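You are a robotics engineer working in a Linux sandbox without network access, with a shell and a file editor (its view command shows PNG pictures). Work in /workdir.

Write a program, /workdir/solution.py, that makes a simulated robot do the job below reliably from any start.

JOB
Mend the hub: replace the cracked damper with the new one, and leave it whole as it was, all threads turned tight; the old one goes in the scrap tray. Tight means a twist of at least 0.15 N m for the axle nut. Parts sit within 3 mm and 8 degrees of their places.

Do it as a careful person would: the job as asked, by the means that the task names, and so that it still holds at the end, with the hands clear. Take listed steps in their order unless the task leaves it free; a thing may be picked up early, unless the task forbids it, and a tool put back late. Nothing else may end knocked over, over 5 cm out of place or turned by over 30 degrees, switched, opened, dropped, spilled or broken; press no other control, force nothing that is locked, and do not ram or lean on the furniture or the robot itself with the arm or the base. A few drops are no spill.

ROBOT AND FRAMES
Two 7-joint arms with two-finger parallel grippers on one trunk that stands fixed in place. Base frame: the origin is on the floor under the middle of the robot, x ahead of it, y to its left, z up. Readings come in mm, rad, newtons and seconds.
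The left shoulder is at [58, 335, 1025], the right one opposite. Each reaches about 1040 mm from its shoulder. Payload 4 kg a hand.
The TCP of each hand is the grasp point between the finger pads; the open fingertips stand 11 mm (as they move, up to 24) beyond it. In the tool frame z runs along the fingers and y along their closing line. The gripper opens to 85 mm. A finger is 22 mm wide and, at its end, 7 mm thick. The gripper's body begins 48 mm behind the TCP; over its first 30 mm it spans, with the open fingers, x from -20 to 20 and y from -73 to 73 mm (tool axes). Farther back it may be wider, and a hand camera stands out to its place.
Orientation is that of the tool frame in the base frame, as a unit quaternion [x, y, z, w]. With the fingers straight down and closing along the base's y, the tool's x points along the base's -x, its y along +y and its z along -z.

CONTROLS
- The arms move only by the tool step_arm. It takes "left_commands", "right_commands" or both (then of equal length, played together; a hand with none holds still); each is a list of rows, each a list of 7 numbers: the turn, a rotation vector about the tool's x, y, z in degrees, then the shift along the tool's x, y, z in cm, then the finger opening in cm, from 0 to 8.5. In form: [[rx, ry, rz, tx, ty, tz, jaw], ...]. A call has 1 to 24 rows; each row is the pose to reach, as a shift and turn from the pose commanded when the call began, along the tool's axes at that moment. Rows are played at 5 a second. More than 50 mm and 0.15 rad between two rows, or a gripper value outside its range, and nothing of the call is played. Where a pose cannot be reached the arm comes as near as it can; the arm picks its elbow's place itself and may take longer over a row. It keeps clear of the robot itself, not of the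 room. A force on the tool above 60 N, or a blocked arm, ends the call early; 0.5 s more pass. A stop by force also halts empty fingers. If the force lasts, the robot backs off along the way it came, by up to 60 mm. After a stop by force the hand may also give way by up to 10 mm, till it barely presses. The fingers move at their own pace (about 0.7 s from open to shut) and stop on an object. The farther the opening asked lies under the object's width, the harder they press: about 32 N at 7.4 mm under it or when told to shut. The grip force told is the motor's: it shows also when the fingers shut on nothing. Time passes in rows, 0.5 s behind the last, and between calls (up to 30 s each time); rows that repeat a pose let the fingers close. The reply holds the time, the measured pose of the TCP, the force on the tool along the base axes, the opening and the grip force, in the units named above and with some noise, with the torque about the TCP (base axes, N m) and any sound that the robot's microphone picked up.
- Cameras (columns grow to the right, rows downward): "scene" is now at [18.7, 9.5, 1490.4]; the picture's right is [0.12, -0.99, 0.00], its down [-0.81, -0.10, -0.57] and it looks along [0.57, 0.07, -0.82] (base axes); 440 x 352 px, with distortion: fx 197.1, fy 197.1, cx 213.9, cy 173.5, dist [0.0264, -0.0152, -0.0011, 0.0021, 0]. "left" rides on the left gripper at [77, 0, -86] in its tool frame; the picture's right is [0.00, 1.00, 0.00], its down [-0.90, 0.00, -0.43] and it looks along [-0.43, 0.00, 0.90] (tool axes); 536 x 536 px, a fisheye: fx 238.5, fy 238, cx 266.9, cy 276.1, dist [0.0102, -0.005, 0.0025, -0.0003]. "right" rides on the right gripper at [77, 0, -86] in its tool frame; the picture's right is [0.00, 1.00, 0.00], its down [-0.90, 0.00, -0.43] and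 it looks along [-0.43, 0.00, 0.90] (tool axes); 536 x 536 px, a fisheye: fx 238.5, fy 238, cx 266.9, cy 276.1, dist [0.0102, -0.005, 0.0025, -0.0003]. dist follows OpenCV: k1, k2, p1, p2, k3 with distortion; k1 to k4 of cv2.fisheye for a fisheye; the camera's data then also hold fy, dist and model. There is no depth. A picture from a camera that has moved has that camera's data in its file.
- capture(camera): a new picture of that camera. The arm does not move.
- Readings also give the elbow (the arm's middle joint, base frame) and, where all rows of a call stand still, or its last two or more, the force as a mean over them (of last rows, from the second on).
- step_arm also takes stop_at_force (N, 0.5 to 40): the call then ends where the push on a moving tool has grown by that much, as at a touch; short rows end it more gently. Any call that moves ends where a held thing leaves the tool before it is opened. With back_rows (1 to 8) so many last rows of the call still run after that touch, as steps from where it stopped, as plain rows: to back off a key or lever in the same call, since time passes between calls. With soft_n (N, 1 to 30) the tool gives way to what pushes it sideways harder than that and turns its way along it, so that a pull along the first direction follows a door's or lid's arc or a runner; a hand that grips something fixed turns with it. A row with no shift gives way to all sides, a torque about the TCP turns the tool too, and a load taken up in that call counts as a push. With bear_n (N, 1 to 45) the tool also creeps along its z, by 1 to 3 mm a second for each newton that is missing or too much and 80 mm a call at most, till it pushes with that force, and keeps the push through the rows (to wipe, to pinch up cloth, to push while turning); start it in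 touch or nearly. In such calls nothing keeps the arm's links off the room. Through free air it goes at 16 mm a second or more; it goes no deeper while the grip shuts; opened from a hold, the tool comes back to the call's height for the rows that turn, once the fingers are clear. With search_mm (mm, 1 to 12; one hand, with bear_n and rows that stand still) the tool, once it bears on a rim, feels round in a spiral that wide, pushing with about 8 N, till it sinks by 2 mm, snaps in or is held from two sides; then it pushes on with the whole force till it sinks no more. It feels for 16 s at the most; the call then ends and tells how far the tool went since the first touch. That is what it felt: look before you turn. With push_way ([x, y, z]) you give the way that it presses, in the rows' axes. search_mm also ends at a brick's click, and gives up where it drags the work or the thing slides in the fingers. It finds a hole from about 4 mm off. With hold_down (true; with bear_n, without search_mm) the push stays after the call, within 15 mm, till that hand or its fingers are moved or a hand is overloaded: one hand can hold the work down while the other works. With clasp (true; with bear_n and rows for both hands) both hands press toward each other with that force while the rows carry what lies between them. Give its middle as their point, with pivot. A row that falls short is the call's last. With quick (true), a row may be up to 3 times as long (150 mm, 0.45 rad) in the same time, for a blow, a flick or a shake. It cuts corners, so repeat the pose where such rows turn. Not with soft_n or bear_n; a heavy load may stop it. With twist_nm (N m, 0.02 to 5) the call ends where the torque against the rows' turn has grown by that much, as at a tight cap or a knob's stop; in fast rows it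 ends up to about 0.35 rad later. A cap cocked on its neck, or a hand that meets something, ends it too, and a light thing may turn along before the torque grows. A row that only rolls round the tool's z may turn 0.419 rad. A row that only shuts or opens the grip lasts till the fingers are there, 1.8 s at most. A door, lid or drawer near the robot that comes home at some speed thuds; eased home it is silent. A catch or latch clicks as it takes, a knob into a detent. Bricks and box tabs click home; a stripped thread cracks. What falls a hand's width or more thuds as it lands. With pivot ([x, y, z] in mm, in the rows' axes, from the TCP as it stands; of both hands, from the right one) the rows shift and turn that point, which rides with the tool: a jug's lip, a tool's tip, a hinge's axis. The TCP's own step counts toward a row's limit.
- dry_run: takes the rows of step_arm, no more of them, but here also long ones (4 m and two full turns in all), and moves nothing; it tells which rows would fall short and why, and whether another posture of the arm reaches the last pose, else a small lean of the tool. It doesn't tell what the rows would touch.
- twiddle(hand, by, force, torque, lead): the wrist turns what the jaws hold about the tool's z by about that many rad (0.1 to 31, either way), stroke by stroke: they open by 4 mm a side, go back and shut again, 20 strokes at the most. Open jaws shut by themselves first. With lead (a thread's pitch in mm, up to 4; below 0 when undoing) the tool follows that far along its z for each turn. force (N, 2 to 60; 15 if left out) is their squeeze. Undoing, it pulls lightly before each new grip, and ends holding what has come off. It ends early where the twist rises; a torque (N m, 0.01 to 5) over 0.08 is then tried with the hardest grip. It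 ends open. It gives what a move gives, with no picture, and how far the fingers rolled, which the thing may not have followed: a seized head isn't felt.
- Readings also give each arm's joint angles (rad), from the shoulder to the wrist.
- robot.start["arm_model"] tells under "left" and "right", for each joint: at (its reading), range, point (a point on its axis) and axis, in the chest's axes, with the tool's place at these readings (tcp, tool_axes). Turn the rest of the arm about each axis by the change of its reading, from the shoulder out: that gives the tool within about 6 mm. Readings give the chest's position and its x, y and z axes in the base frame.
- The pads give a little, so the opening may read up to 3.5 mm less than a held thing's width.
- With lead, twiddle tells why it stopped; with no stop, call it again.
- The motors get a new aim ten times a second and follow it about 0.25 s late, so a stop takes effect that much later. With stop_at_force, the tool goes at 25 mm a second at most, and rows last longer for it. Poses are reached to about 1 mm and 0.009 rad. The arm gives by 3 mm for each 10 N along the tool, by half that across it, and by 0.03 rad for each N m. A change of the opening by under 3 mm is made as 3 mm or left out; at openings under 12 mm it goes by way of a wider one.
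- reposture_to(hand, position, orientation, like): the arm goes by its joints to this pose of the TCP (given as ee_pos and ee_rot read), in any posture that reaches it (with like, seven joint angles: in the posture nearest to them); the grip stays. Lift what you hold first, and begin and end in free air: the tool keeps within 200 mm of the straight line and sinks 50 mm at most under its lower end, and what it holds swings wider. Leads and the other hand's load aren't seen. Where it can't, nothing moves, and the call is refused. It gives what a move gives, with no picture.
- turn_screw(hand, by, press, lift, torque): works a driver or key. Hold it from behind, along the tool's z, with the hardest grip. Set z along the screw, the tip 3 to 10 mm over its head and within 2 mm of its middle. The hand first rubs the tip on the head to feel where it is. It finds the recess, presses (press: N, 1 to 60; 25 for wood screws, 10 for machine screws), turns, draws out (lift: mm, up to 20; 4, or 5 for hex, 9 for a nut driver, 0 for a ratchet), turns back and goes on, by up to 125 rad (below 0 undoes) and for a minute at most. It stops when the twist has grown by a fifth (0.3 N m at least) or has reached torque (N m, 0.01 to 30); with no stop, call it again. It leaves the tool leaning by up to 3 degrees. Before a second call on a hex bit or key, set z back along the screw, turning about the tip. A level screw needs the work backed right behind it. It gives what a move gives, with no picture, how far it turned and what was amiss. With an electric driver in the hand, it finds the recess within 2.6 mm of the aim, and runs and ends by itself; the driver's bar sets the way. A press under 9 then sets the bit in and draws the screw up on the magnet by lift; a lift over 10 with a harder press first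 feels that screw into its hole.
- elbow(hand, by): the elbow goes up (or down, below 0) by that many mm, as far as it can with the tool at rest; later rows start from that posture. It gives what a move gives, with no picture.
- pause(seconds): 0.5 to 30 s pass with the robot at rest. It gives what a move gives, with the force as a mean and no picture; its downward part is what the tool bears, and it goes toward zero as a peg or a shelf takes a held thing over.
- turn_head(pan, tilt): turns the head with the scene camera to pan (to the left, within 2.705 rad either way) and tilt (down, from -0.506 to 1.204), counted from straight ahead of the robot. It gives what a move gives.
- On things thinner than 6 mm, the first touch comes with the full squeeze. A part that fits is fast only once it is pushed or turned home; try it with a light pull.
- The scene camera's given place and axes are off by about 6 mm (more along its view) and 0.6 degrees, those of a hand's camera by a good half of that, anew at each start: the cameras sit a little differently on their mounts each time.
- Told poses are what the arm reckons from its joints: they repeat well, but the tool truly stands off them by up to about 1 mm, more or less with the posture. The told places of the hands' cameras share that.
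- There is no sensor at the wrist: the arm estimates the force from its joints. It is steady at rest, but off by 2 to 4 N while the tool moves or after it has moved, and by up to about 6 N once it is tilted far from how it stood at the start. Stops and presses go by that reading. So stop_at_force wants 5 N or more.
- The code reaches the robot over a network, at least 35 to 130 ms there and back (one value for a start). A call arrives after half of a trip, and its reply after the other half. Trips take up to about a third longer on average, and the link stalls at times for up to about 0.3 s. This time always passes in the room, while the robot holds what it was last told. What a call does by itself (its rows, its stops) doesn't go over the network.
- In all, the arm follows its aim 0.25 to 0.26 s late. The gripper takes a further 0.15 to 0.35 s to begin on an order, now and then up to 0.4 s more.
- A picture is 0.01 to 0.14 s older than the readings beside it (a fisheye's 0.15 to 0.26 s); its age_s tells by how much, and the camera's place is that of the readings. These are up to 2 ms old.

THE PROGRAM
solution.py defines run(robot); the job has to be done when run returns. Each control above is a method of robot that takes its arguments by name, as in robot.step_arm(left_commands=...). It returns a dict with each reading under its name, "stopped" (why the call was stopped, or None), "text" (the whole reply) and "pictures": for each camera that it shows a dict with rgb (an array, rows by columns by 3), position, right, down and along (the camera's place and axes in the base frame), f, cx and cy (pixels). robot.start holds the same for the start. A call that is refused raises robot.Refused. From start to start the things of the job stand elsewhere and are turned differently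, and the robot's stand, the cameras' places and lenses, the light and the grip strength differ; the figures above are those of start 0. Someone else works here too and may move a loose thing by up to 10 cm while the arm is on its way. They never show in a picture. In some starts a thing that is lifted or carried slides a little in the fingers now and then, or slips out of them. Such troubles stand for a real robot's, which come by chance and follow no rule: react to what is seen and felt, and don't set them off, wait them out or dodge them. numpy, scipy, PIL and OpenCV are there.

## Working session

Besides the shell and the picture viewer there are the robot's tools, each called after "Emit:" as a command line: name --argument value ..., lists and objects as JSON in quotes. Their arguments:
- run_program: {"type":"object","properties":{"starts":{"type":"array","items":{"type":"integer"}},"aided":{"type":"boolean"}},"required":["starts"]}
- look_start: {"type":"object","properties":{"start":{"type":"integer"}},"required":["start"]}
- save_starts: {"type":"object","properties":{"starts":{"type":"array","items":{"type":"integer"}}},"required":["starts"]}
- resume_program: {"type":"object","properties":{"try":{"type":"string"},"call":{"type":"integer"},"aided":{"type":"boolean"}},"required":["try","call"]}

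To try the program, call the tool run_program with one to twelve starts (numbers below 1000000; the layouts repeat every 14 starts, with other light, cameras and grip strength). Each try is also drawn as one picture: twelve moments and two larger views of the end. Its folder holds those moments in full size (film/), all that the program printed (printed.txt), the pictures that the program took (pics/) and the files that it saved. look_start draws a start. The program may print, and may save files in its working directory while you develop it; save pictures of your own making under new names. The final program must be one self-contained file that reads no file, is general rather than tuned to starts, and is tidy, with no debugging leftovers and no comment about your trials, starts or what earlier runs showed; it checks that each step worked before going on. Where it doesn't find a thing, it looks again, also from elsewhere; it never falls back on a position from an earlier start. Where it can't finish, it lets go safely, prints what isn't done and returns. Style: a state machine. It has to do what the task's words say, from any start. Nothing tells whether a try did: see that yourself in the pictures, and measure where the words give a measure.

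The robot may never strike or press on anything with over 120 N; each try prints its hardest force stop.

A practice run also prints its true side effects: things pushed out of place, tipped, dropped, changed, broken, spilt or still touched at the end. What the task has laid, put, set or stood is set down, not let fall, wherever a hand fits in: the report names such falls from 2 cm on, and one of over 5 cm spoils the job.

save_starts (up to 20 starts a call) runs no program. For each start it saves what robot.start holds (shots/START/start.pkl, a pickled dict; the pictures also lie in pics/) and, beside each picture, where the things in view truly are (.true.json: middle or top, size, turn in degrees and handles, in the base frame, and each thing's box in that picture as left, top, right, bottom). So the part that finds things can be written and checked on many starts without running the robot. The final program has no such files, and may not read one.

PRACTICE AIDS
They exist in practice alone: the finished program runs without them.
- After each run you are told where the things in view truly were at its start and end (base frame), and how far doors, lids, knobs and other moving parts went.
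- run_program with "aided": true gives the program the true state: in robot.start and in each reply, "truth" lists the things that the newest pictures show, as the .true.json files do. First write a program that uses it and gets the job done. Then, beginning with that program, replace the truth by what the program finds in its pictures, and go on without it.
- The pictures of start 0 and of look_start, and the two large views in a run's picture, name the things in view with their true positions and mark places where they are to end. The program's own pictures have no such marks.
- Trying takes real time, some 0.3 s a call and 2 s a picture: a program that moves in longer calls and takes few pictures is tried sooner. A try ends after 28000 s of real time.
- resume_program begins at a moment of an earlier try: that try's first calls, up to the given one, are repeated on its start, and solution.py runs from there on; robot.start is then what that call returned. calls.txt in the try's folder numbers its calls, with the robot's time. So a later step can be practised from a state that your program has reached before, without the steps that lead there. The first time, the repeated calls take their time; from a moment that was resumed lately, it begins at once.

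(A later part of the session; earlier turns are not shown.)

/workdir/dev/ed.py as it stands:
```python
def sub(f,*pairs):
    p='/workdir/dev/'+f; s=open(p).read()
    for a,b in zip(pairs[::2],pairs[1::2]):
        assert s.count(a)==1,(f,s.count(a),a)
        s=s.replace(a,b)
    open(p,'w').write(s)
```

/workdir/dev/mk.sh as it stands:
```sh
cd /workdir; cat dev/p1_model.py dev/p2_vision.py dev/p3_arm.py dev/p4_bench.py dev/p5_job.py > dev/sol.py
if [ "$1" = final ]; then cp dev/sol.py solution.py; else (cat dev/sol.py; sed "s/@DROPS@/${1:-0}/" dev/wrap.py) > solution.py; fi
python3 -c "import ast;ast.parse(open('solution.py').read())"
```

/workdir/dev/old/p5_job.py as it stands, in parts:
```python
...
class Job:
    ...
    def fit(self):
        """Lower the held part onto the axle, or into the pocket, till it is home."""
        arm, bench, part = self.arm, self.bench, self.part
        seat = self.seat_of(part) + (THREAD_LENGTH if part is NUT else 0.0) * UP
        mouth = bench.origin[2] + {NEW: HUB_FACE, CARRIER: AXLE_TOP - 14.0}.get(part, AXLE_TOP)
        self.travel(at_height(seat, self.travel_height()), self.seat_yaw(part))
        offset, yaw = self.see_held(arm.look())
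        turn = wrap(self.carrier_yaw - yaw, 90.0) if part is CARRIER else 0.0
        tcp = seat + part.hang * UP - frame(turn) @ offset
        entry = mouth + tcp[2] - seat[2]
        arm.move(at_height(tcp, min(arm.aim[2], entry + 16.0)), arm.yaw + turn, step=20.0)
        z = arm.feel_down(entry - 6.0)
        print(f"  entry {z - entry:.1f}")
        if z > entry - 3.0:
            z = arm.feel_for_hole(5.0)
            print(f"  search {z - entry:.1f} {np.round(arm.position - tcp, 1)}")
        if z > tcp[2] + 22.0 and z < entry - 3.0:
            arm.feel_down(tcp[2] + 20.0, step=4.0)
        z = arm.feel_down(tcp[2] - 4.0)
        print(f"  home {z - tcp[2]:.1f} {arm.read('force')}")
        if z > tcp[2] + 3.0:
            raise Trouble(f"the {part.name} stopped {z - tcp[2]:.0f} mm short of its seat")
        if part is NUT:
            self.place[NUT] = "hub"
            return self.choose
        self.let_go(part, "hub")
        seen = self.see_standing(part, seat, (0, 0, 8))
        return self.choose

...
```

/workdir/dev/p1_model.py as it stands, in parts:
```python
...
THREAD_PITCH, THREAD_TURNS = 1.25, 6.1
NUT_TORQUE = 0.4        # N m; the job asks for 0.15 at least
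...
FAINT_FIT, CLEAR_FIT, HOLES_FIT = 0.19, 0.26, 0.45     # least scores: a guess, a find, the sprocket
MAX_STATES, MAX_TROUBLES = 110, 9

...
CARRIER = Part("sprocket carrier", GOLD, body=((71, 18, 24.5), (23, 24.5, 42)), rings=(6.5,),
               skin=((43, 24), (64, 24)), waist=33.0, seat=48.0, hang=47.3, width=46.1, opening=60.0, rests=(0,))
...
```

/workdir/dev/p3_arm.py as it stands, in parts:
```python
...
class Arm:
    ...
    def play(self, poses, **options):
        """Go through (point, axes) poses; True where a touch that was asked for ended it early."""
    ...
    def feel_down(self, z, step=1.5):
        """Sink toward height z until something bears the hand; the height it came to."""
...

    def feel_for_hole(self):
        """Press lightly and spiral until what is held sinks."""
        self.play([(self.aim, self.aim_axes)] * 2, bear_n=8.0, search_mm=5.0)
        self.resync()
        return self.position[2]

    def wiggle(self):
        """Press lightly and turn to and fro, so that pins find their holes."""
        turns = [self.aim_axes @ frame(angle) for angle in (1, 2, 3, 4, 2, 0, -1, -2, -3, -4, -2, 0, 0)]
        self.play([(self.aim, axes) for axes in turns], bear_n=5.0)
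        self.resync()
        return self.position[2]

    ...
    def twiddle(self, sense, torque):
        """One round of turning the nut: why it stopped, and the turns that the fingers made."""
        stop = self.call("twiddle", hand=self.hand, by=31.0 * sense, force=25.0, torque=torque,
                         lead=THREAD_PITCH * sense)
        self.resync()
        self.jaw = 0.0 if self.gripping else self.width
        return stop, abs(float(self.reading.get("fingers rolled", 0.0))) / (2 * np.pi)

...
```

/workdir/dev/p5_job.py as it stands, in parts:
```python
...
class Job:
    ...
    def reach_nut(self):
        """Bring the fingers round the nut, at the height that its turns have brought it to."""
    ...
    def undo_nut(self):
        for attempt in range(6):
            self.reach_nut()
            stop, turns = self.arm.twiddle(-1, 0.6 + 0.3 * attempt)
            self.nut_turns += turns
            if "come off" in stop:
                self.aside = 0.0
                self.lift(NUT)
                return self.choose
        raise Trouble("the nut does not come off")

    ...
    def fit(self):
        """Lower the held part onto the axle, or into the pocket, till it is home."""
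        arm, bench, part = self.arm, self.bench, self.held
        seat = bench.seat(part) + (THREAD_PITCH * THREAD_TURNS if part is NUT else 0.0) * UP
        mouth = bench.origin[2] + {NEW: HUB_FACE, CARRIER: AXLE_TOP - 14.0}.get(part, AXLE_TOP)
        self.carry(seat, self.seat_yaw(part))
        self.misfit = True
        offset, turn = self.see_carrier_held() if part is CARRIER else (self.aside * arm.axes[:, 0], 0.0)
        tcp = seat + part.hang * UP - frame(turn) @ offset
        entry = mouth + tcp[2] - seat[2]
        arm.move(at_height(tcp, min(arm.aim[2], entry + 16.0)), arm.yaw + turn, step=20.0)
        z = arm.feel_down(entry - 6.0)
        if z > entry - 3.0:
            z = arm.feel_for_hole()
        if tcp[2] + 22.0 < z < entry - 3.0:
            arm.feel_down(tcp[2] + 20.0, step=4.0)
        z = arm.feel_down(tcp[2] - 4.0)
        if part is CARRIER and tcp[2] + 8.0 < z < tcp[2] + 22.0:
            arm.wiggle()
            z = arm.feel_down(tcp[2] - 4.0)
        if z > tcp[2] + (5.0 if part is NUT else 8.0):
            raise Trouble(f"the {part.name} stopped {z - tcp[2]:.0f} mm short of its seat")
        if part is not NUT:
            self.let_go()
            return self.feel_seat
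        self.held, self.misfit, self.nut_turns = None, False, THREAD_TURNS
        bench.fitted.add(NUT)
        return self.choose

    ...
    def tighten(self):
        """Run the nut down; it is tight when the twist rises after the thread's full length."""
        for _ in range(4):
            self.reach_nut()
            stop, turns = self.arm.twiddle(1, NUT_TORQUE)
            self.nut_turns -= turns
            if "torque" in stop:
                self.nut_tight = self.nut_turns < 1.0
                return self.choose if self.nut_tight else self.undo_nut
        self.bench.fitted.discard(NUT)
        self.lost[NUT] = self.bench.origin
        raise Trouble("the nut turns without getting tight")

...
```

```bash
cd /workdir/dev; for s in $(seq 112 123); do grep " twiddle " ../runs/022_start$s/log.txt | grep "^   \." | tail -1 | cut -c1-150; done; awk '/^== fit dust shield/{f=1} /^== survey/{if(f) exit} f' ../runs/022_start121/log.txt | sed -E 's/ j \[.*\] el [0-9.]+//' | cut -c1-150;  grep calibrate ../runs/022_start121/log.txt | tail -1 | grep -o '\], \[.*'
```

```text
   . twiddle (1, 0.40) -> (the twist at the wrist rose to the torqu, 1.54) 0.0s
   . twiddle (1, 0.40) -> (the twist at the wrist rose to the torqu, 1.18) 0.0s
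   . twiddle (1, 0.40) -> (the twist at the wrist rose to the torqu, 1.25) 0.0s
   . twiddle (1, 0.40) -> (the twist at the wrist rose to the torqu, 1.71) 0.0s
   . twiddle (1, 0.40) -> (the twist at the wrist rose to the torqu, 1.51) 0.0s
   . twiddle (1, 0.40) -> (the twist at the wrist rose to the torqu, 1.50) 0.0s
   . twiddle (1, 0.40) -> (the twist at the wrist rose to the torqu, 1.03) 0.0s
   . twiddle (1, 0.40) -> (the twist at the wrist rose to the torqu, 1.04) 0.0s
   . twiddle (1, 0.40) -> (the twist at the wrist rose to the torqu, 0.01) 0.0s
   . twiddle (1, 0.40) -> (the twist at the wrist rose to the torqu, 1.04) 0.0s
   . twiddle (1, 0.40) -> (the twist at the wrist rose to the torqu, 1.54) 0.0s
   . twiddle (1, 0.40) -> (the twist at the wrist rose to the torqu, 1.32) 0.0s
== fit dust shield 157
158 step_arm right 502.7 [377.7, -18.6, 811.4] F [3.0, 1.9, 0.0] Tz 0.04 w 40.0 35.4 []
159 step_arm right 506.3 [627.4, -10.6, 908.9] F [2.1, 1.0, 0.1] Tz 0.1 w 40.0 35.9 []
160 step_arm right 507.2 [628.0, -9.4, 908.6] F [2.3, 0.9, -0.2] Tz 0.15 w 40.0 36.3 []
161 step_arm right 510.4 [627.8, -10.3, 890.8] F [2.8, -1.5, -1.3] Tz 0.13 w 40.0 35.4 []
   . feel_down (891.10) -> 890.80 0.0s
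162 step_arm right 512.1 [628.0, -10.4, 874.2] F [1.2, -1.7, 0.4] Tz 0.15 w 40.0 35.5 []
   . feel_down (873.10) -> 874.20 0.0s
163 step_arm right 513.7 [628.0, -10.4, 874.5] F [2.0, 0.3, -0.5] Tz 0.03 w 40.0 35.5 ['stopped in row 5 (right hand): the force on the tool changed b
164 step_arm right 515.1 [627.8, -10.4, 874.1] F [2.1, 1.0, -0.5] Tz 0.07 w 40.0 36.1 ['stopped in row 5 (right hand): the force on the tool changed b
   . feel_down (849.10) -> 874.10 0.0s
PRINT fit: the dust shield stopped 21 mm short of its seat
== recover dust shield 164
165 step_arm right 516.5 [628.0, -9.9, 907.0] F [2.8, 1.6, -0.1] Tz 0.05 w 40.0 35.9 []
== park dust shield 165
   . parking_spot (dust shield, ()) -> [504.6  45.1 739.9] 0.0s
166 step_arm right 517.5 [628.0, -10.1, 909.0] F [2.7, 1.3, 0.2] Tz 0.01 w 40.0 35.1 []
167 step_arm right 519.8 [504.2, 44.9, 817.2] F [1.4, 1.1, 0.4] Tz 0.03 w 40.0 35.9 []
168 step_arm right 520.8 [505.2, 45.0, 811.2] F [1.6, 0.5, 0.2] Tz 0.15 w 40.0 35.8 []
169 step_arm right 523.5 [505.0, 45.2, 773.7] F [1.9, 0.8, 0.1] Tz 0.04 w 40.0 35.6 []
   . feel_down (774.10) -> 773.70 0.0s
170 step_arm right 526.5 [505.0, 45.4, 763.3] F [1.2, 1.0, 0.3] Tz -0.01 w 40.0 36.1 ['stopped in row 12 (right hand): the force on the tool changed b
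171 step_arm right 528.0 [505.6, 46.1, 763.1] F [0.9, 0.7, 0.2] Tz 0.07 w 40.0 36.3 ['stopped in row 5 (right hand): the force on the tool changed by 
   . feel_down (758.10) -> 763.10 0.0s
172 step_arm right 529.1 [505.6, 46.1, 763.1] F [0.9, 0.8, -0.2] Tz 0.07 w 56.5 0.1 []
173 step_arm right 530.7 [505.7, 46.2, 813.5] F [1.8, 1.0, -0.4] Tz 0.06 w 56.5 0.1 []
174 capture []
   . see_standing (V, dust shield, [504.6  45.1 739.9], 8.00) -> <dust shield [504.3  46.4 743.4] to 0 tilt 0 s 0.36> 0.0s
   . set_down ([504.6  45.1 739.9]) -> V 0.1s
], [626.8 -11.1 812.4], -0.17, 0.14) 0.1s
```

View /workdir/runs/022_start121/film.png

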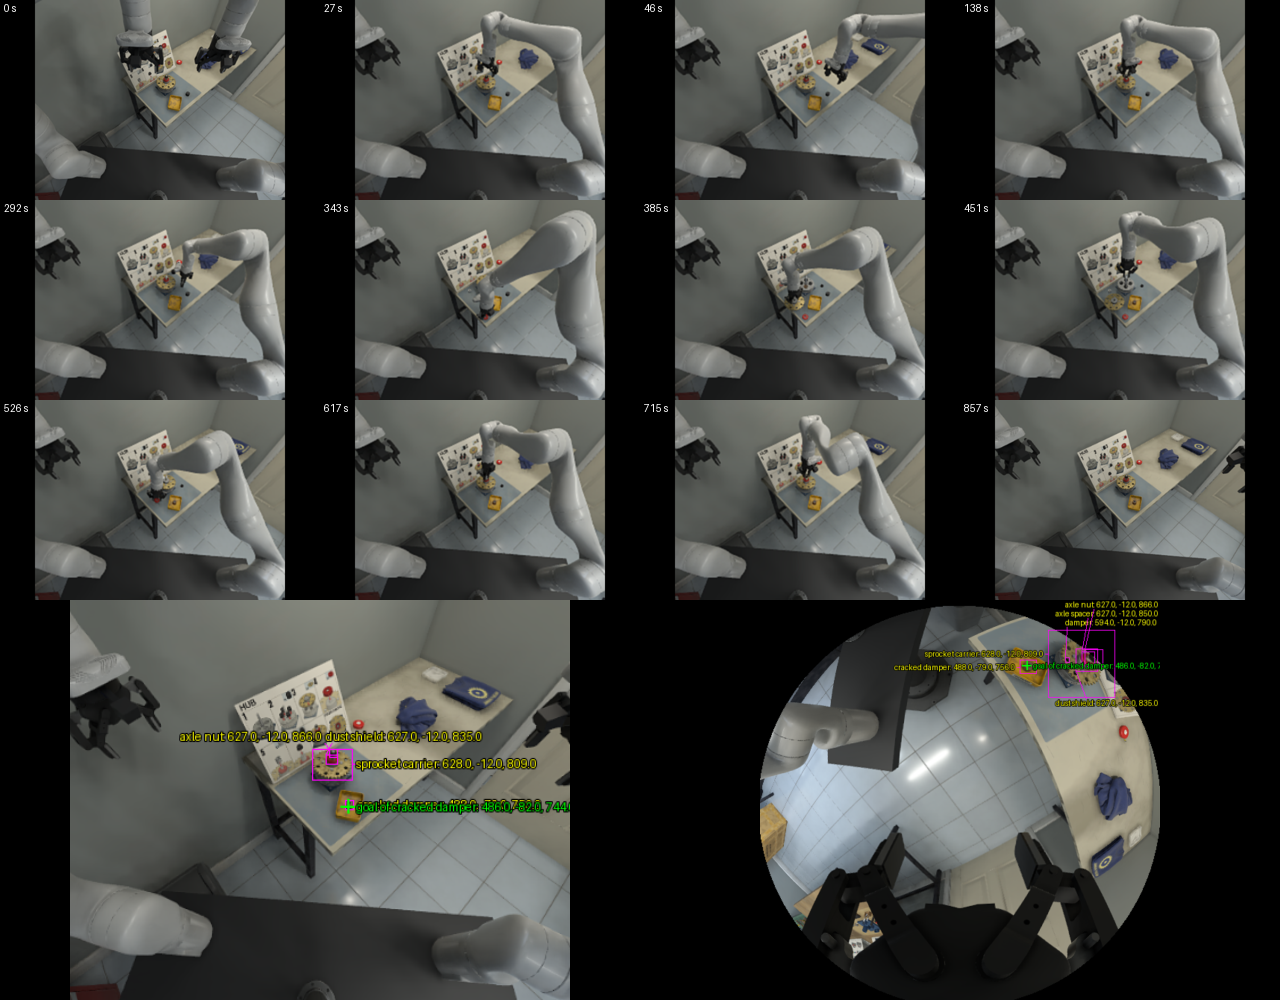

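```bash
cd /workdir/dev; grep " twiddle " ../runs/022_start120/log.txt | sed -E 's/ j \[.*\] el [0-9.]+//' | cut -c1-330 | tail -6;  grep " twiddle " ../runs/022_start121/log.txt | sed -E 's/ j \[.*\] el [0-9.]+//' | cut -c1-330 | tail -2; grep -c feel_for_hole ../runs/022_start*/log.txt | tr '\n' ' ' | sed 's#../runs/022_start##g; s#/log.txt##g'; grep -h "feel_for_hole" -B1 ../runs/02[12]_start*/log.txt | grep -o " w [0-9.]* \|touch: [^']*" | paste - - | head -20
```

```text
210 twiddle right 718.2 [591.4, -47.4, 887.6] F [1.8, 1.5, -2.1] Tz -0.05 w 29.3 0.1 ['fingers rolled: 12.566', 'strokes: 5']
   . twiddle (1, 0.40) -> (, 2.00) 0.0s
212 twiddle right 781.3 [589.8, -48.3, 885.6] F [1.6, 0.7, -0.1] Tz 0.0 w 29.3 0.1 ['fingers rolled: 12.566', 'strokes: 5']
   . twiddle (1, 0.40) -> (, 2.00) 0.0s
214 twiddle right 804.1 [590.7, -47.6, 885.3] F [1.9, 0.0, -0.9] Tz -0.2 w 31.2 0.1 ['fingers rolled: 0.035', 'strokes: 2', 'stopped: the twist at the wrist rose to the torque asked for']
   . twiddle (1, 0.40) -> (the twist at the wrist rose to the torqu, 0.01) 0.0s
247 twiddle right 837.9 [626.8, -11.6, 886.0] F [1.1, -0.7, -0.3] Tz 0.13 w 29.2 0.0 ['fingers rolled: 6.51', 'strokes: 5', 'stopped: the twist at the wrist rose to the torque asked for']
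   . twiddle (1, 0.40) -> (the twist at the wrist rose to the torqu, 1.04) 0.0s
112:0 113:0 114:0 115:0 116:1 117:0 118:0 119:0 120:0 121:0 122:0 123:0  w 24.8 	touch: [-0.5, 0.0, -12.3]
 w 25.1 	touch: [-0.3, -1.2, -12.9]
```

```bash
cd /workdir/dev; cat > e7.py <<'E'
from ed import sub
sub('p3_arm.py',
'''    def feel_for_hole(self):
        """Press lightly and spiral until what is held sinks."""
        self.play([(self.aim, self.aim_axes)] * 2, bear_n=8.0, search_mm=5.0)''','''    def feel_for_hole(self, width):
        """Press lightly and spiral until what is held sinks."""
        self.play([(self.aim, self.aim_axes)] * 2, bear_n=8.0, search_mm=width)''')
sub('p5_job.py',
'''            z = arm.feel_for_hole()
''','''            z = arm.feel_for_hole(5.0)
''',
'''        if part is CARRIER and tcp[2] + 8.0 < z < tcp[2] + 22.0:
            arm.wiggle()
            z = arm.feel_down(tcp[2] - 4.0)
''','''        if tcp[2] + 8.0 < z < entry - 3.0:
            # It has caught on the axle's shoulder, or the carrier's pins stand on the dampers.
            if part is CARRIER and z < tcp[2] + 22.0:
                arm.wiggle()
            else:
                arm.feel_for_hole(2.0)
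            z = arm.feel_down(tcp[2] - 4.0)
''',
'''        for attempt in range(6):
            self.reach_nut()
            stop, turns = self.arm.twiddle(-1, 0.6 + 0.3 * attempt)''','''        for attempt in range(MAX_ROUNDS):
            self.reach_nut()
            stop, turns = self.arm.twiddle(-1, 0.6 + 0.2 * attempt)''',
'''        for _ in range(4):
            self.reach_nut()
            stop, turns = self.arm.twiddle(1, NUT_TORQUE)
            self.nut_turns -= turns
            if "torque" in stop:
                self.nut_tight = self.nut_turns < 1.0
                return self.choose if self.nut_tight else self.undo_nut
''','''        for _ in range(MAX_ROUNDS):
            self.reach_nut()
            stop, turns = self.arm.twiddle(1, NUT_TORQUE)
            self.nut_turns -= turns
            if "torque" in stop:
                self.nut_tight = self.nut_turns < 1.0
                return self.choose if self.nut_tight else self.undo_nut
            if self.nut_turns < -THREAD_TURNS / 2:
                break
''')
sub('p1_model.py','MAX_STATES, MAX_TROUBLES = 110, 9','MAX_STATES, MAX_TROUBLES, MAX_ROUNDS = 130, 9, 8')
E
python3 e7.py && sh mk.sh; awk '/^== fit axle nut/{f=1} /^== check/{f=0} f' ../runs/022_start118/log.txt | sed -E 's/ j \[.*\] el [0-9.]+//' | cut -c1-170;  awk '/^== undo_nut/{f=1} /^== park/{f=0} f' ../runs/022_start118/log.txt | sed -E 's/ j \[.*\] el [0-9.]+//' | cut -c1-190 | grep "twiddle [lr]"
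```

```text
== fit axle nut 198
199 step_arm right 580.5 [564.3, -123.6, 821.6] F [0.6, 0.2, -1.0] Tz -0.14 w 18.9 32.0 []
200 step_arm right 582.7 [661.8, -47.6, 913.6] F [0.4, -0.1, -1.8] Tz -0.12 w 18.9 33.5 []
201 step_arm right 583.7 [662.8, -46.8, 913.4] F [1.3, 1.3, -1.5] Tz 0.03 w 18.9 32.9 []
202 step_arm right 586.9 [662.9, -46.8, 895.0] F [1.5, 0.0, -1.3] Tz 0.09 w 18.9 32.8 []
   . feel_down (895.50) -> 895.00 0.0s
203 step_arm right 588.1 [662.7, -47.0, 894.1] F [1.8, 0.4, -0.7] Tz 0.04 w 18.9 32.8 ['stopped in row 3 (right hand): the force on the tool changed by as much as was ask
204 step_arm right 589.5 [662.7, -47.0, 894.1] F [0.4, -0.3, 4.4] Tz 0.03 w 18.9 33.2 []
   . feel_down (890.13) -> 894.10 0.0s
== tighten  204
205 step_arm right 590.5 [662.7, -47.0, 894.1] F [1.6, 0.3, 1.4] Tz 0.03 w 18.9 32.9 []
206 twiddle right 653.3 [662.6, -47.0, 890.3] F [2.0, -0.1, 0.9] Tz -0.08 w 29.1 0.0 ['fingers rolled: 15.882', 'strokes: 6']
   . twiddle (1, 0.40) -> (, 2.53) 0.0s
207 step_arm right 654.3 [662.5, -46.6, 891.3] F [1.8, -0.6, 0.7] Tz -0.09 w 29.1 0.0 []
208 twiddle right 725.9 [662.6, -46.5, 887.8] F [0.3, -1.6, 2.1] Tz -0.09 w 29.1 0.0 ['fingers rolled: 15.708', 'strokes: 6']
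   . twiddle (1, 0.40) -> (, 2.50) 0.0s
209 step_arm right 726.9 [662.0, -47.1, 887.4] F [1.0, -1.6, 1.9] Tz -0.17 w 29.1 0.1 []
210 twiddle right 776.4 [663.1, -47.2, 885.8] F [0.0, -0.9, 1.6] Tz 0.0 w 29.1 0.0 ['fingers rolled: 6.493', 'strokes: 5', 'stopped: the twist at the wrist rose to the to
   . twiddle (1, 0.40) -> (the twist at the wrist rose to the torqu, 1.03) 0.0s
24 twiddle right 140.4 [662.9, -47.2, 889.6] F [0.6, -2.3, 2.0] Tz -0.01 w 29.1 0.0 ['fingers rolled: -15.184', 'strokes: 6']
26 twiddle right 210.8 [662.2, -47.4, 891.7] F [0.0, 0.3, 1.6] Tz -0.13 w 29.1 0.1 ['fingers rolled: -12.566', 'strokes: 5']
28 twiddle right 278.9 [662.3, -47.9, 898.2] F [0.8, -1.2, 0.0] Tz 0.03 w 18.9 32.5 ['fingers rolled: -12.566', 'strokes: 5', 'stopped: it has come off its thread and is still held']
```

Emit:
run_program --starts '[124,125,126,127,128,129,130,131,132,133,134,135]'

```text
start 124: the program ran to its end; ended at 825 s after 230 calls; force stops 0; side effects: none; picture: runs/023_start124/film.png
truly, at the start (base frame, mm): damper middle [504.0, -54.0, 752.0], turned 29.0 degrees; sprocket carrier middle [592.0, 94.0, 809.0], turned -45.0 degrees; dust shield middle [592.0, 94.0, 835.0], turned -45.0 degrees; axle spacer middle [592.0, 94.0, 850.0], turned -45.0 degrees; axle nut middle [592.0, 94.0, 866.0], turned -45.0 degrees; scrap tray top [423.0, 50.0, 744.0], turned 26.0 degrees; scrap tray middle [423.0, 50.0, 753.0], turned 26.0 degrees
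truly, at the end (base frame, mm): damper middle [559.0, 94.0, 790.0], turned 44.0 degrees; sprocket carrier middle [592.0, 94.0, 809.0], turned -45.0 degrees; dust shield middle [592.0, 94.0, 835.0], turned -45.0 degrees; axle spacer middle [591.0, 94.0, 850.0], turned -46.0 degrees; axle nut middle [592.0, 94.0, 866.0], turned 102.0 degrees; cracked damper middle [425.0, 50.0, 756.0], turned -108.0 degrees; scrap tray top [424.0, 50.0, 744.0], turned 26.0 degrees
The hub is mended.
calls 230 real 414 surveys 0 rescues 0 drags 0

start 125: the program ran to its end; ended at 788 s after 220 calls; force stops 0; side effects: none; picture: runs/023_start125/film.png
truly, at the start (base frame, mm): damper middle [487.0, -214.0, 752.0], turned 45.0 degrees; sprocket carrier middle [556.0, -12.0, 809.0], turned -45.0 degrees; dust shield middle [556.0, -12.0, 835.0], turned -45.0 degrees; axle spacer middle [556.0, -12.0, 850.0], turned -45.0 degrees; axle nut middle [556.0, -12.0, 866.0], turned -45.0 degrees; scrap tray top [400.0, -19.0, 744.0], turned 121.0 degrees; leaflet middle [698.0, 117.0, 873.0], turned -43.0 degrees; scrap tray middle [400.0, -19.0, 753.0], turned 121.0 degrees
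truly, at the end (base frame, mm): damper middle [523.0, -12.0, 790.0], turned 14.0 degrees; sprocket carrier middle [556.0, -12.0, 809.0], turned -45.0 degrees; dust shield middle [556.0, -12.0, 835.0], turned -45.0 degrees; axle spacer middle [556.0, -12.0, 850.0], turned -40.0 degrees; axle nut middle [556.0, -12.0, 866.0], turned -74.0 degrees; cracked damper middle [400.0, -17.0, 756.0], turned -8.0 degrees; scrap tray top [401.0, -18.0, 744.0], turned 121.0 degrees
The hub is mended.
calls 220 real 402 surveys 0 rescues 0 drags 0

start 126: the program ran to its end; ended at 796 s after 221 calls; force stops 0; side effects: none; picture: runs/023_start126/film.png
truly, at the start (base frame, mm): damper middle [526.0, 91.0, 752.0], turned -132.0 degrees; sprocket carrier middle [627.0, -12.0, 809.0], turned -45.0 degrees; dust shield middle [627.0, -12.0, 835.0], turned -45.0 degrees; axle spacer middle [627.0, -12.0, 850.0], turned -45.0 degrees; scrap tray top [497.0, -68.0, 744.0], turned 79.0 degrees; scrap tray middle [497.0, -68.0, 753.0], turned 79.0 degrees; leaflet middle [765.0, 119.0, 873.0], turned -47.0 degrees
truly, at the end (base frame, mm): damper middle [594.0, -12.0, 790.0], turned -162.0 degrees; damper middle [627.0, -45.0, 790.0], turned -45.0 degrees; sprocket carrier middle [627.0, -12.0, 809.0], turned -45.0 degrees; dust shield middle [628.0, -12.0, 835.0], turned -45.0 degrees; axle spacer middle [627.0, -12.0, 850.0], turned -45.0 degrees; axle nut middle [627.0, -12.0, 866.0], turned -76.0 degrees; cracked damper middle [499.0, -67.0, 756.0], turned -56.0 degrees; scrap tray top [498.0, -67.0, 744.0], turned 79.0 degrees
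The hub is mended.
calls 221 real 407 surveys 0 rescues 0 drags 0

start 127: the program ran to its end; ended at 832 s after 237 calls; force stops 0; side effects: none; picture: runs/023_start127/film.png
truly, at the start (base frame, mm): damper middle [558.0, 145.0, 752.0], turned -80.0 degrees; sprocket carrier middle [663.0, 23.0, 809.0], turned -45.0 degrees; dust shield middle [663.0, 23.0, 835.0], turned -45.0 degrees; axle spacer middle [663.0, 23.0, 850.0], turned -45.0 degrees; axle nut middle [663.0, 23.0, 866.0], turned -45.0 degrees; scrap tray top [513.0, -18.0, 744.0], turned 65.0 degrees; scrap tray middle [513.0, -18.0, 753.0], turned 65.0 degrees
truly, at the end (base frame, mm): sprocket carrier middle [662.0, 23.0, 809.0], turned -46.0 degrees; dust shield middle [662.0, 23.0, 835.0], turned -30.0 degrees; axle spacer middle [662.0, 23.0, 850.0], turned -52.0 degrees; axle nut middle [663.0, 23.0, 866.0], turned -78.0 degrees; cracked damper middle [516.0, -21.0, 756.0], turned -71.0 degrees; scrap tray top [514.0, -20.0, 744.0], turned 65.0 degrees
The hub is mended.
calls 237 real 415 surveys 1 rescues 0 drags 0

start 128: the program ran to its end; ended at 800 s after 227 calls; force stops 0; side effects: none; picture: runs/023_start128/film.png
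truly, at the start (base frame, mm): damper middle [600.0, -24.0, 752.0], turned 86.0 degrees; sprocket carrier middle [663.0, 94.0, 809.0], turned -45.0 degrees; dust shield middle [663.0, 94.0, 835.0], turned -45.0 degrees; axle spacer middle [663.0, 94.0, 850.0], turned -45.0 degrees; axle nut middle [663.0, 94.0, 866.0], turned -45.0 degrees; scrap tray top [516.0, 58.0, 744.0], turned 133.0 degrees; scrap tray middle [516.0, 58.0, 753.0], turned 133.0 degrees
truly, at the end (base frame, mm): sprocket carrier middle [663.0, 94.0, 809.0], turned -45.0 degrees; dust shield middle [663.0, 94.0, 835.0], turned -34.0 degrees; axle spacer middle [663.0, 94.0, 850.0], turned -59.0 degrees; axle nut middle [663.0, 94.0, 866.0], turned 102.0 degrees; cracked damper middle [519.0, 57.0, 756.0], turned -2.0 degrees; scrap tray top [517.0, 57.0, 744.0], turned 133.0 degrees
The hub is mended.
calls 227 real 406 surveys 0 rescues 0 drags 0

start 129: the program ran to its end; ended at 792 s after 221 calls; force stops 0; side effects: none; picture: runs/023_start129/film.png
truly, at the start (base frame, mm): damper middle [689.0, 7.0, 752.0], turned -107.0 degrees; sprocket carrier middle [663.0, 165.0, 809.0], turned -45.0 degrees; dust shield middle [663.0, 165.0, 835.0], turned -45.0 degrees; axle spacer middle [663.0, 165.0, 850.0], turned -45.0 degrees; axle nut middle [663.0, 165.0, 866.0], turned -45.0 degrees; scrap tray top [533.0, 93.0, 744.0], turned -5.0 degrees; scrap tray middle [533.0, 93.0, 753.0], turned -5.0 degrees
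truly, at the end (base frame, mm): sprocket carrier middle [663.0, 165.0, 809.0], turned -45.0 degrees; dust shield middle [663.0, 164.0, 835.0], turned -45.0 degrees; axle spacer middle [662.0, 164.0, 850.0], turned -45.0 degrees; axle nut middle [663.0, 165.0, 866.0], turned 105.0 degrees; cracked damper middle [535.0, 91.0, 756.0], turned -139.0 degrees; scrap tray top [535.0, 92.0, 744.0], turned -5.0 degrees
The hub is mended.
calls 221 real 396 surveys 0 rescues 0 drags 0

start 130: the program ran to its end; ended at 835 s after 242 calls; force stops 0; side effects: none; picture: runs/023_start130/film.png
truly, at the start (base frame, mm): damper middle [500.0, -110.0, 752.0], turned -64.0 degrees; sprocket carrier middle [592.0, -48.0, 809.0], turned -45.0 degrees; dust shield middle [592.0, -48.0, 835.0], turned -45.0 degrees; axle nut middle [592.0, -48.0, 866.0], turned -45.0 degrees; scrap tray top [455.0, -6.0, 744.0], turned 45.0 degrees; scrap tray middle [455.0, -6.0, 753.0], turned 45.0 degrees; leaflet middle [740.0, 84.0, 873.0], turned -46.0 degrees
truly, at the end (base frame, mm): damper middle [559.0, -47.0, 790.0], turned -64.0 degrees; sprocket carrier middle [591.0, -47.0, 809.0], turned -45.0 degrees; dust shield middle [592.0, -47.0, 835.0], turned -45.0 degrees; axle spacer middle [592.0, -47.0, 850.0], turned -46.0 degrees; axle nut middle [592.0, -48.0, 866.0], turned -73.0 degrees; cracked damper middle [457.0, -3.0, 756.0], turned -90.0 degrees; scrap tray top [455.0, -5.0, 744.0], turned 45.0 degrees
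fetch: the jaws did not shut on the dust shield
The hub is mended.
calls 242 real 429 surveys 1 rescues 0 drags 0

start 131: the program ran to its end; ended at 845 s after 239 calls; force stops 0; side effects: none; picture: runs/023_start131/film.png
truly, at the start (base frame, mm): damper middle [520.0, -24.0, 752.0], turned 35.0 degrees; sprocket carrier middle [627.0, -83.0, 809.0], turned -45.0 degrees; dust shield middle [627.0, -83.0, 835.0], turned -45.0 degrees; scrap tray top [690.0, -221.0, 744.0], turned -127.0 degrees; leaflet middle [773.0, 63.0, 873.0], turned -45.0 degrees
truly, at the end (base frame, mm): damper middle [594.0, -83.0, 790.0], turned 20.0 degrees; sprocket carrier middle [627.0, -82.0, 809.0], turned -45.0 degrees; dust shield middle [628.0, -83.0, 835.0], turned -46.0 degrees; axle spacer middle [628.0, -83.0, 850.0], turned -45.0 degrees; axle nut middle [627.0, -83.0, 866.0], turned -75.0 degrees; cracked damper middle [691.0, -219.0, 756.0], turned -83.0 degrees; scrap tray top [691.0, -221.0, 744.0], turned -127.0 degrees
The hub is mended.
calls 239 real 428 surveys 1 rescues 0 drags 0

start 132: the program ran to its end; ended at 790 s after 223 calls; force stops 0; side effects: none; picture: runs/023_start132/film.png
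truly, at the start (base frame, mm): damper middle [518.0, -68.0, 752.0], turned -170.0 degrees; sprocket carrier middle [663.0, -47.0, 809.0], turned -45.0 degrees; dust shield middle [663.0, -47.0, 835.0], turned -45.0 degrees; axle spacer middle [663.0, -47.0, 850.0], turned -45.0 degrees; axle nut middle [663.0, -47.0, 866.0], turned -45.0 degrees; scrap tray top [579.0, 50.0, 744.0], turned -171.0 degrees
truly, at the end (base frame, mm): damper middle [630.0, -47.0, 790.0], turned 161.0 degrees; sprocket carrier middle [663.0, -47.0, 809.0], turned -45.0 degrees; dust shield middle [663.0, -47.0, 835.0], turned -45.0 degrees; axle spacer middle [663.0, -47.0, 850.0], turned -60.0 degrees; axle nut middle [663.0, -47.0, 866.0], turned -76.0 degrees; cracked damper middle [581.0, 54.0, 756.0], turned 53.0 degrees; scrap tray top [580.0, 51.0, 744.0], turned -171.0 degrees
The hub is mended.
calls 223 real 393 surveys 0 rescues 0 drags 0

start 133: the program ran to its end; ended at 793 s after 221 calls; force stops 0; side effects: none; picture: runs/023_start133/film.png
truly, at the start (base frame, mm): damper middle [576.0, -25.0, 752.0], turned -105.0 degrees; sprocket carrier middle [698.0, -83.0, 809.0], turned -45.0 degrees; dust shield middle [698.0, -83.0, 835.0], turned -45.0 degrees; axle nut middle [698.0, -83.0, 866.0], turned -45.0 degrees; scrap tray top [615.0, -217.0, 744.0], turned -4.0 degrees; scrap tray middle [615.0, -217.0, 753.0], turned -4.0 degrees
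truly, at the end (base frame, mm): damper middle [665.0, -82.0, 790.0], turned -149.0 degrees; sprocket carrier middle [698.0, -83.0, 809.0], turned -45.0 degrees; dust shield middle [698.0, -83.0, 835.0], turned -45.0 degrees; axle spacer middle [698.0, -83.0, 850.0], turned -45.0 degrees; axle nut middle [698.0, -83.0, 866.0], turned -76.0 degrees; cracked damper middle [618.0, -213.0, 756.0], turned 42.0 degrees; scrap tray top [616.0, -216.0, 744.0], turned -4.0 degrees
The hub is mended.
calls 221 real 395 surveys 0 rescues 0 drags 0

start 134: the program ran to its end; ended at 851 s after 244 calls; force stops 0; side effects: none; picture: runs/023_start134/film.png
truly, at the start (base frame, mm): damper middle [680.0, -176.0, 752.0], turned 65.0 degrees; sprocket carrier middle [592.0, -48.0, 809.0], turned -45.0 degrees; dust shield middle [592.0, -48.0, 835.0], turned -45.0 degrees; axle spacer middle [592.0, -48.0, 850.0], turned -45.0 degrees; axle nut middle [592.0, -48.0, 866.0], turned -45.0 degrees; scrap tray top [463.0, -108.0, 744.0], turned 166.0 degrees; scrap tray middle [463.0, -108.0, 753.0], turned 166.0 degrees; leaflet middle [751.0, 84.0, 873.0], turned -47.0 degrees
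truly, at the end (base frame, mm): damper middle [559.0, -47.0, 790.0], turned 36.0 degrees; sprocket carrier middle [592.0, -47.0, 809.0], turned -45.0 degrees; dust shield middle [592.0, -47.0, 835.0], turned -45.0 degrees; axle spacer middle [592.0, -47.0, 850.0], turned -41.0 degrees; axle nut middle [592.0, -48.0, 866.0], turned -74.0 degrees; cracked damper middle [465.0, -106.0, 756.0], turned 30.0 degrees; scrap tray top [463.0, -108.0, 744.0], turned 166.0 degrees
fetch: stopped in row 5 (right hand): the held thing left the tool
The hub is mended.
calls 244 real 426 surveys 1 rescues 0 drags 0

start 135: the program ran to its end; ended at 789 s after 220 calls; force stops 0; side effects: none; picture: runs/023_start135/film.png
truly, at the start (base frame, mm): damper middle [571.0, -177.0, 752.0], turned -154.0 degrees; sprocket carrier middle [627.0, -12.0, 809.0], turned -45.0 degrees; dust shield middle [627.0, -12.0, 835.0], turned -45.0 degrees; axle spacer middle [627.0, -12.0, 850.0], turned -45.0 degrees; axle nut middle [627.0, -12.0, 866.0], turned -45.0 degrees; scrap tray top [486.0, -82.0, 744.0], turned -9.0 degrees; scrap tray middle [486.0, -82.0, 753.0], turned -9.0 degrees; leaflet middle [784.0, 122.0, 873.0], turned -45.0 degrees
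truly, at the end (base frame, mm): damper middle [594.0, -12.0, 790.0], turned 176.0 degrees; damper middle [627.0, -45.0, 790.0], turned -45.0 degrees; sprocket carrier middle [627.0, -12.0, 809.0], turned -45.0 degrees; dust shield middle [628.0, -12.0, 835.0], turned -34.0 degrees; axle spacer middle [627.0, -12.0, 850.0], turned -45.0 degrees; axle nut middle [627.0, -12.0, 866.0], turned -70.0 degrees; cracked damper middle [488.0, -80.0, 756.0], turned 36.0 degrees; scrap tray top [486.0, -81.0, 744.0], turned -9.0 degrees
The hub is mended.
calls 220 real 395 surveys 0 rescues 0 drags 0
```

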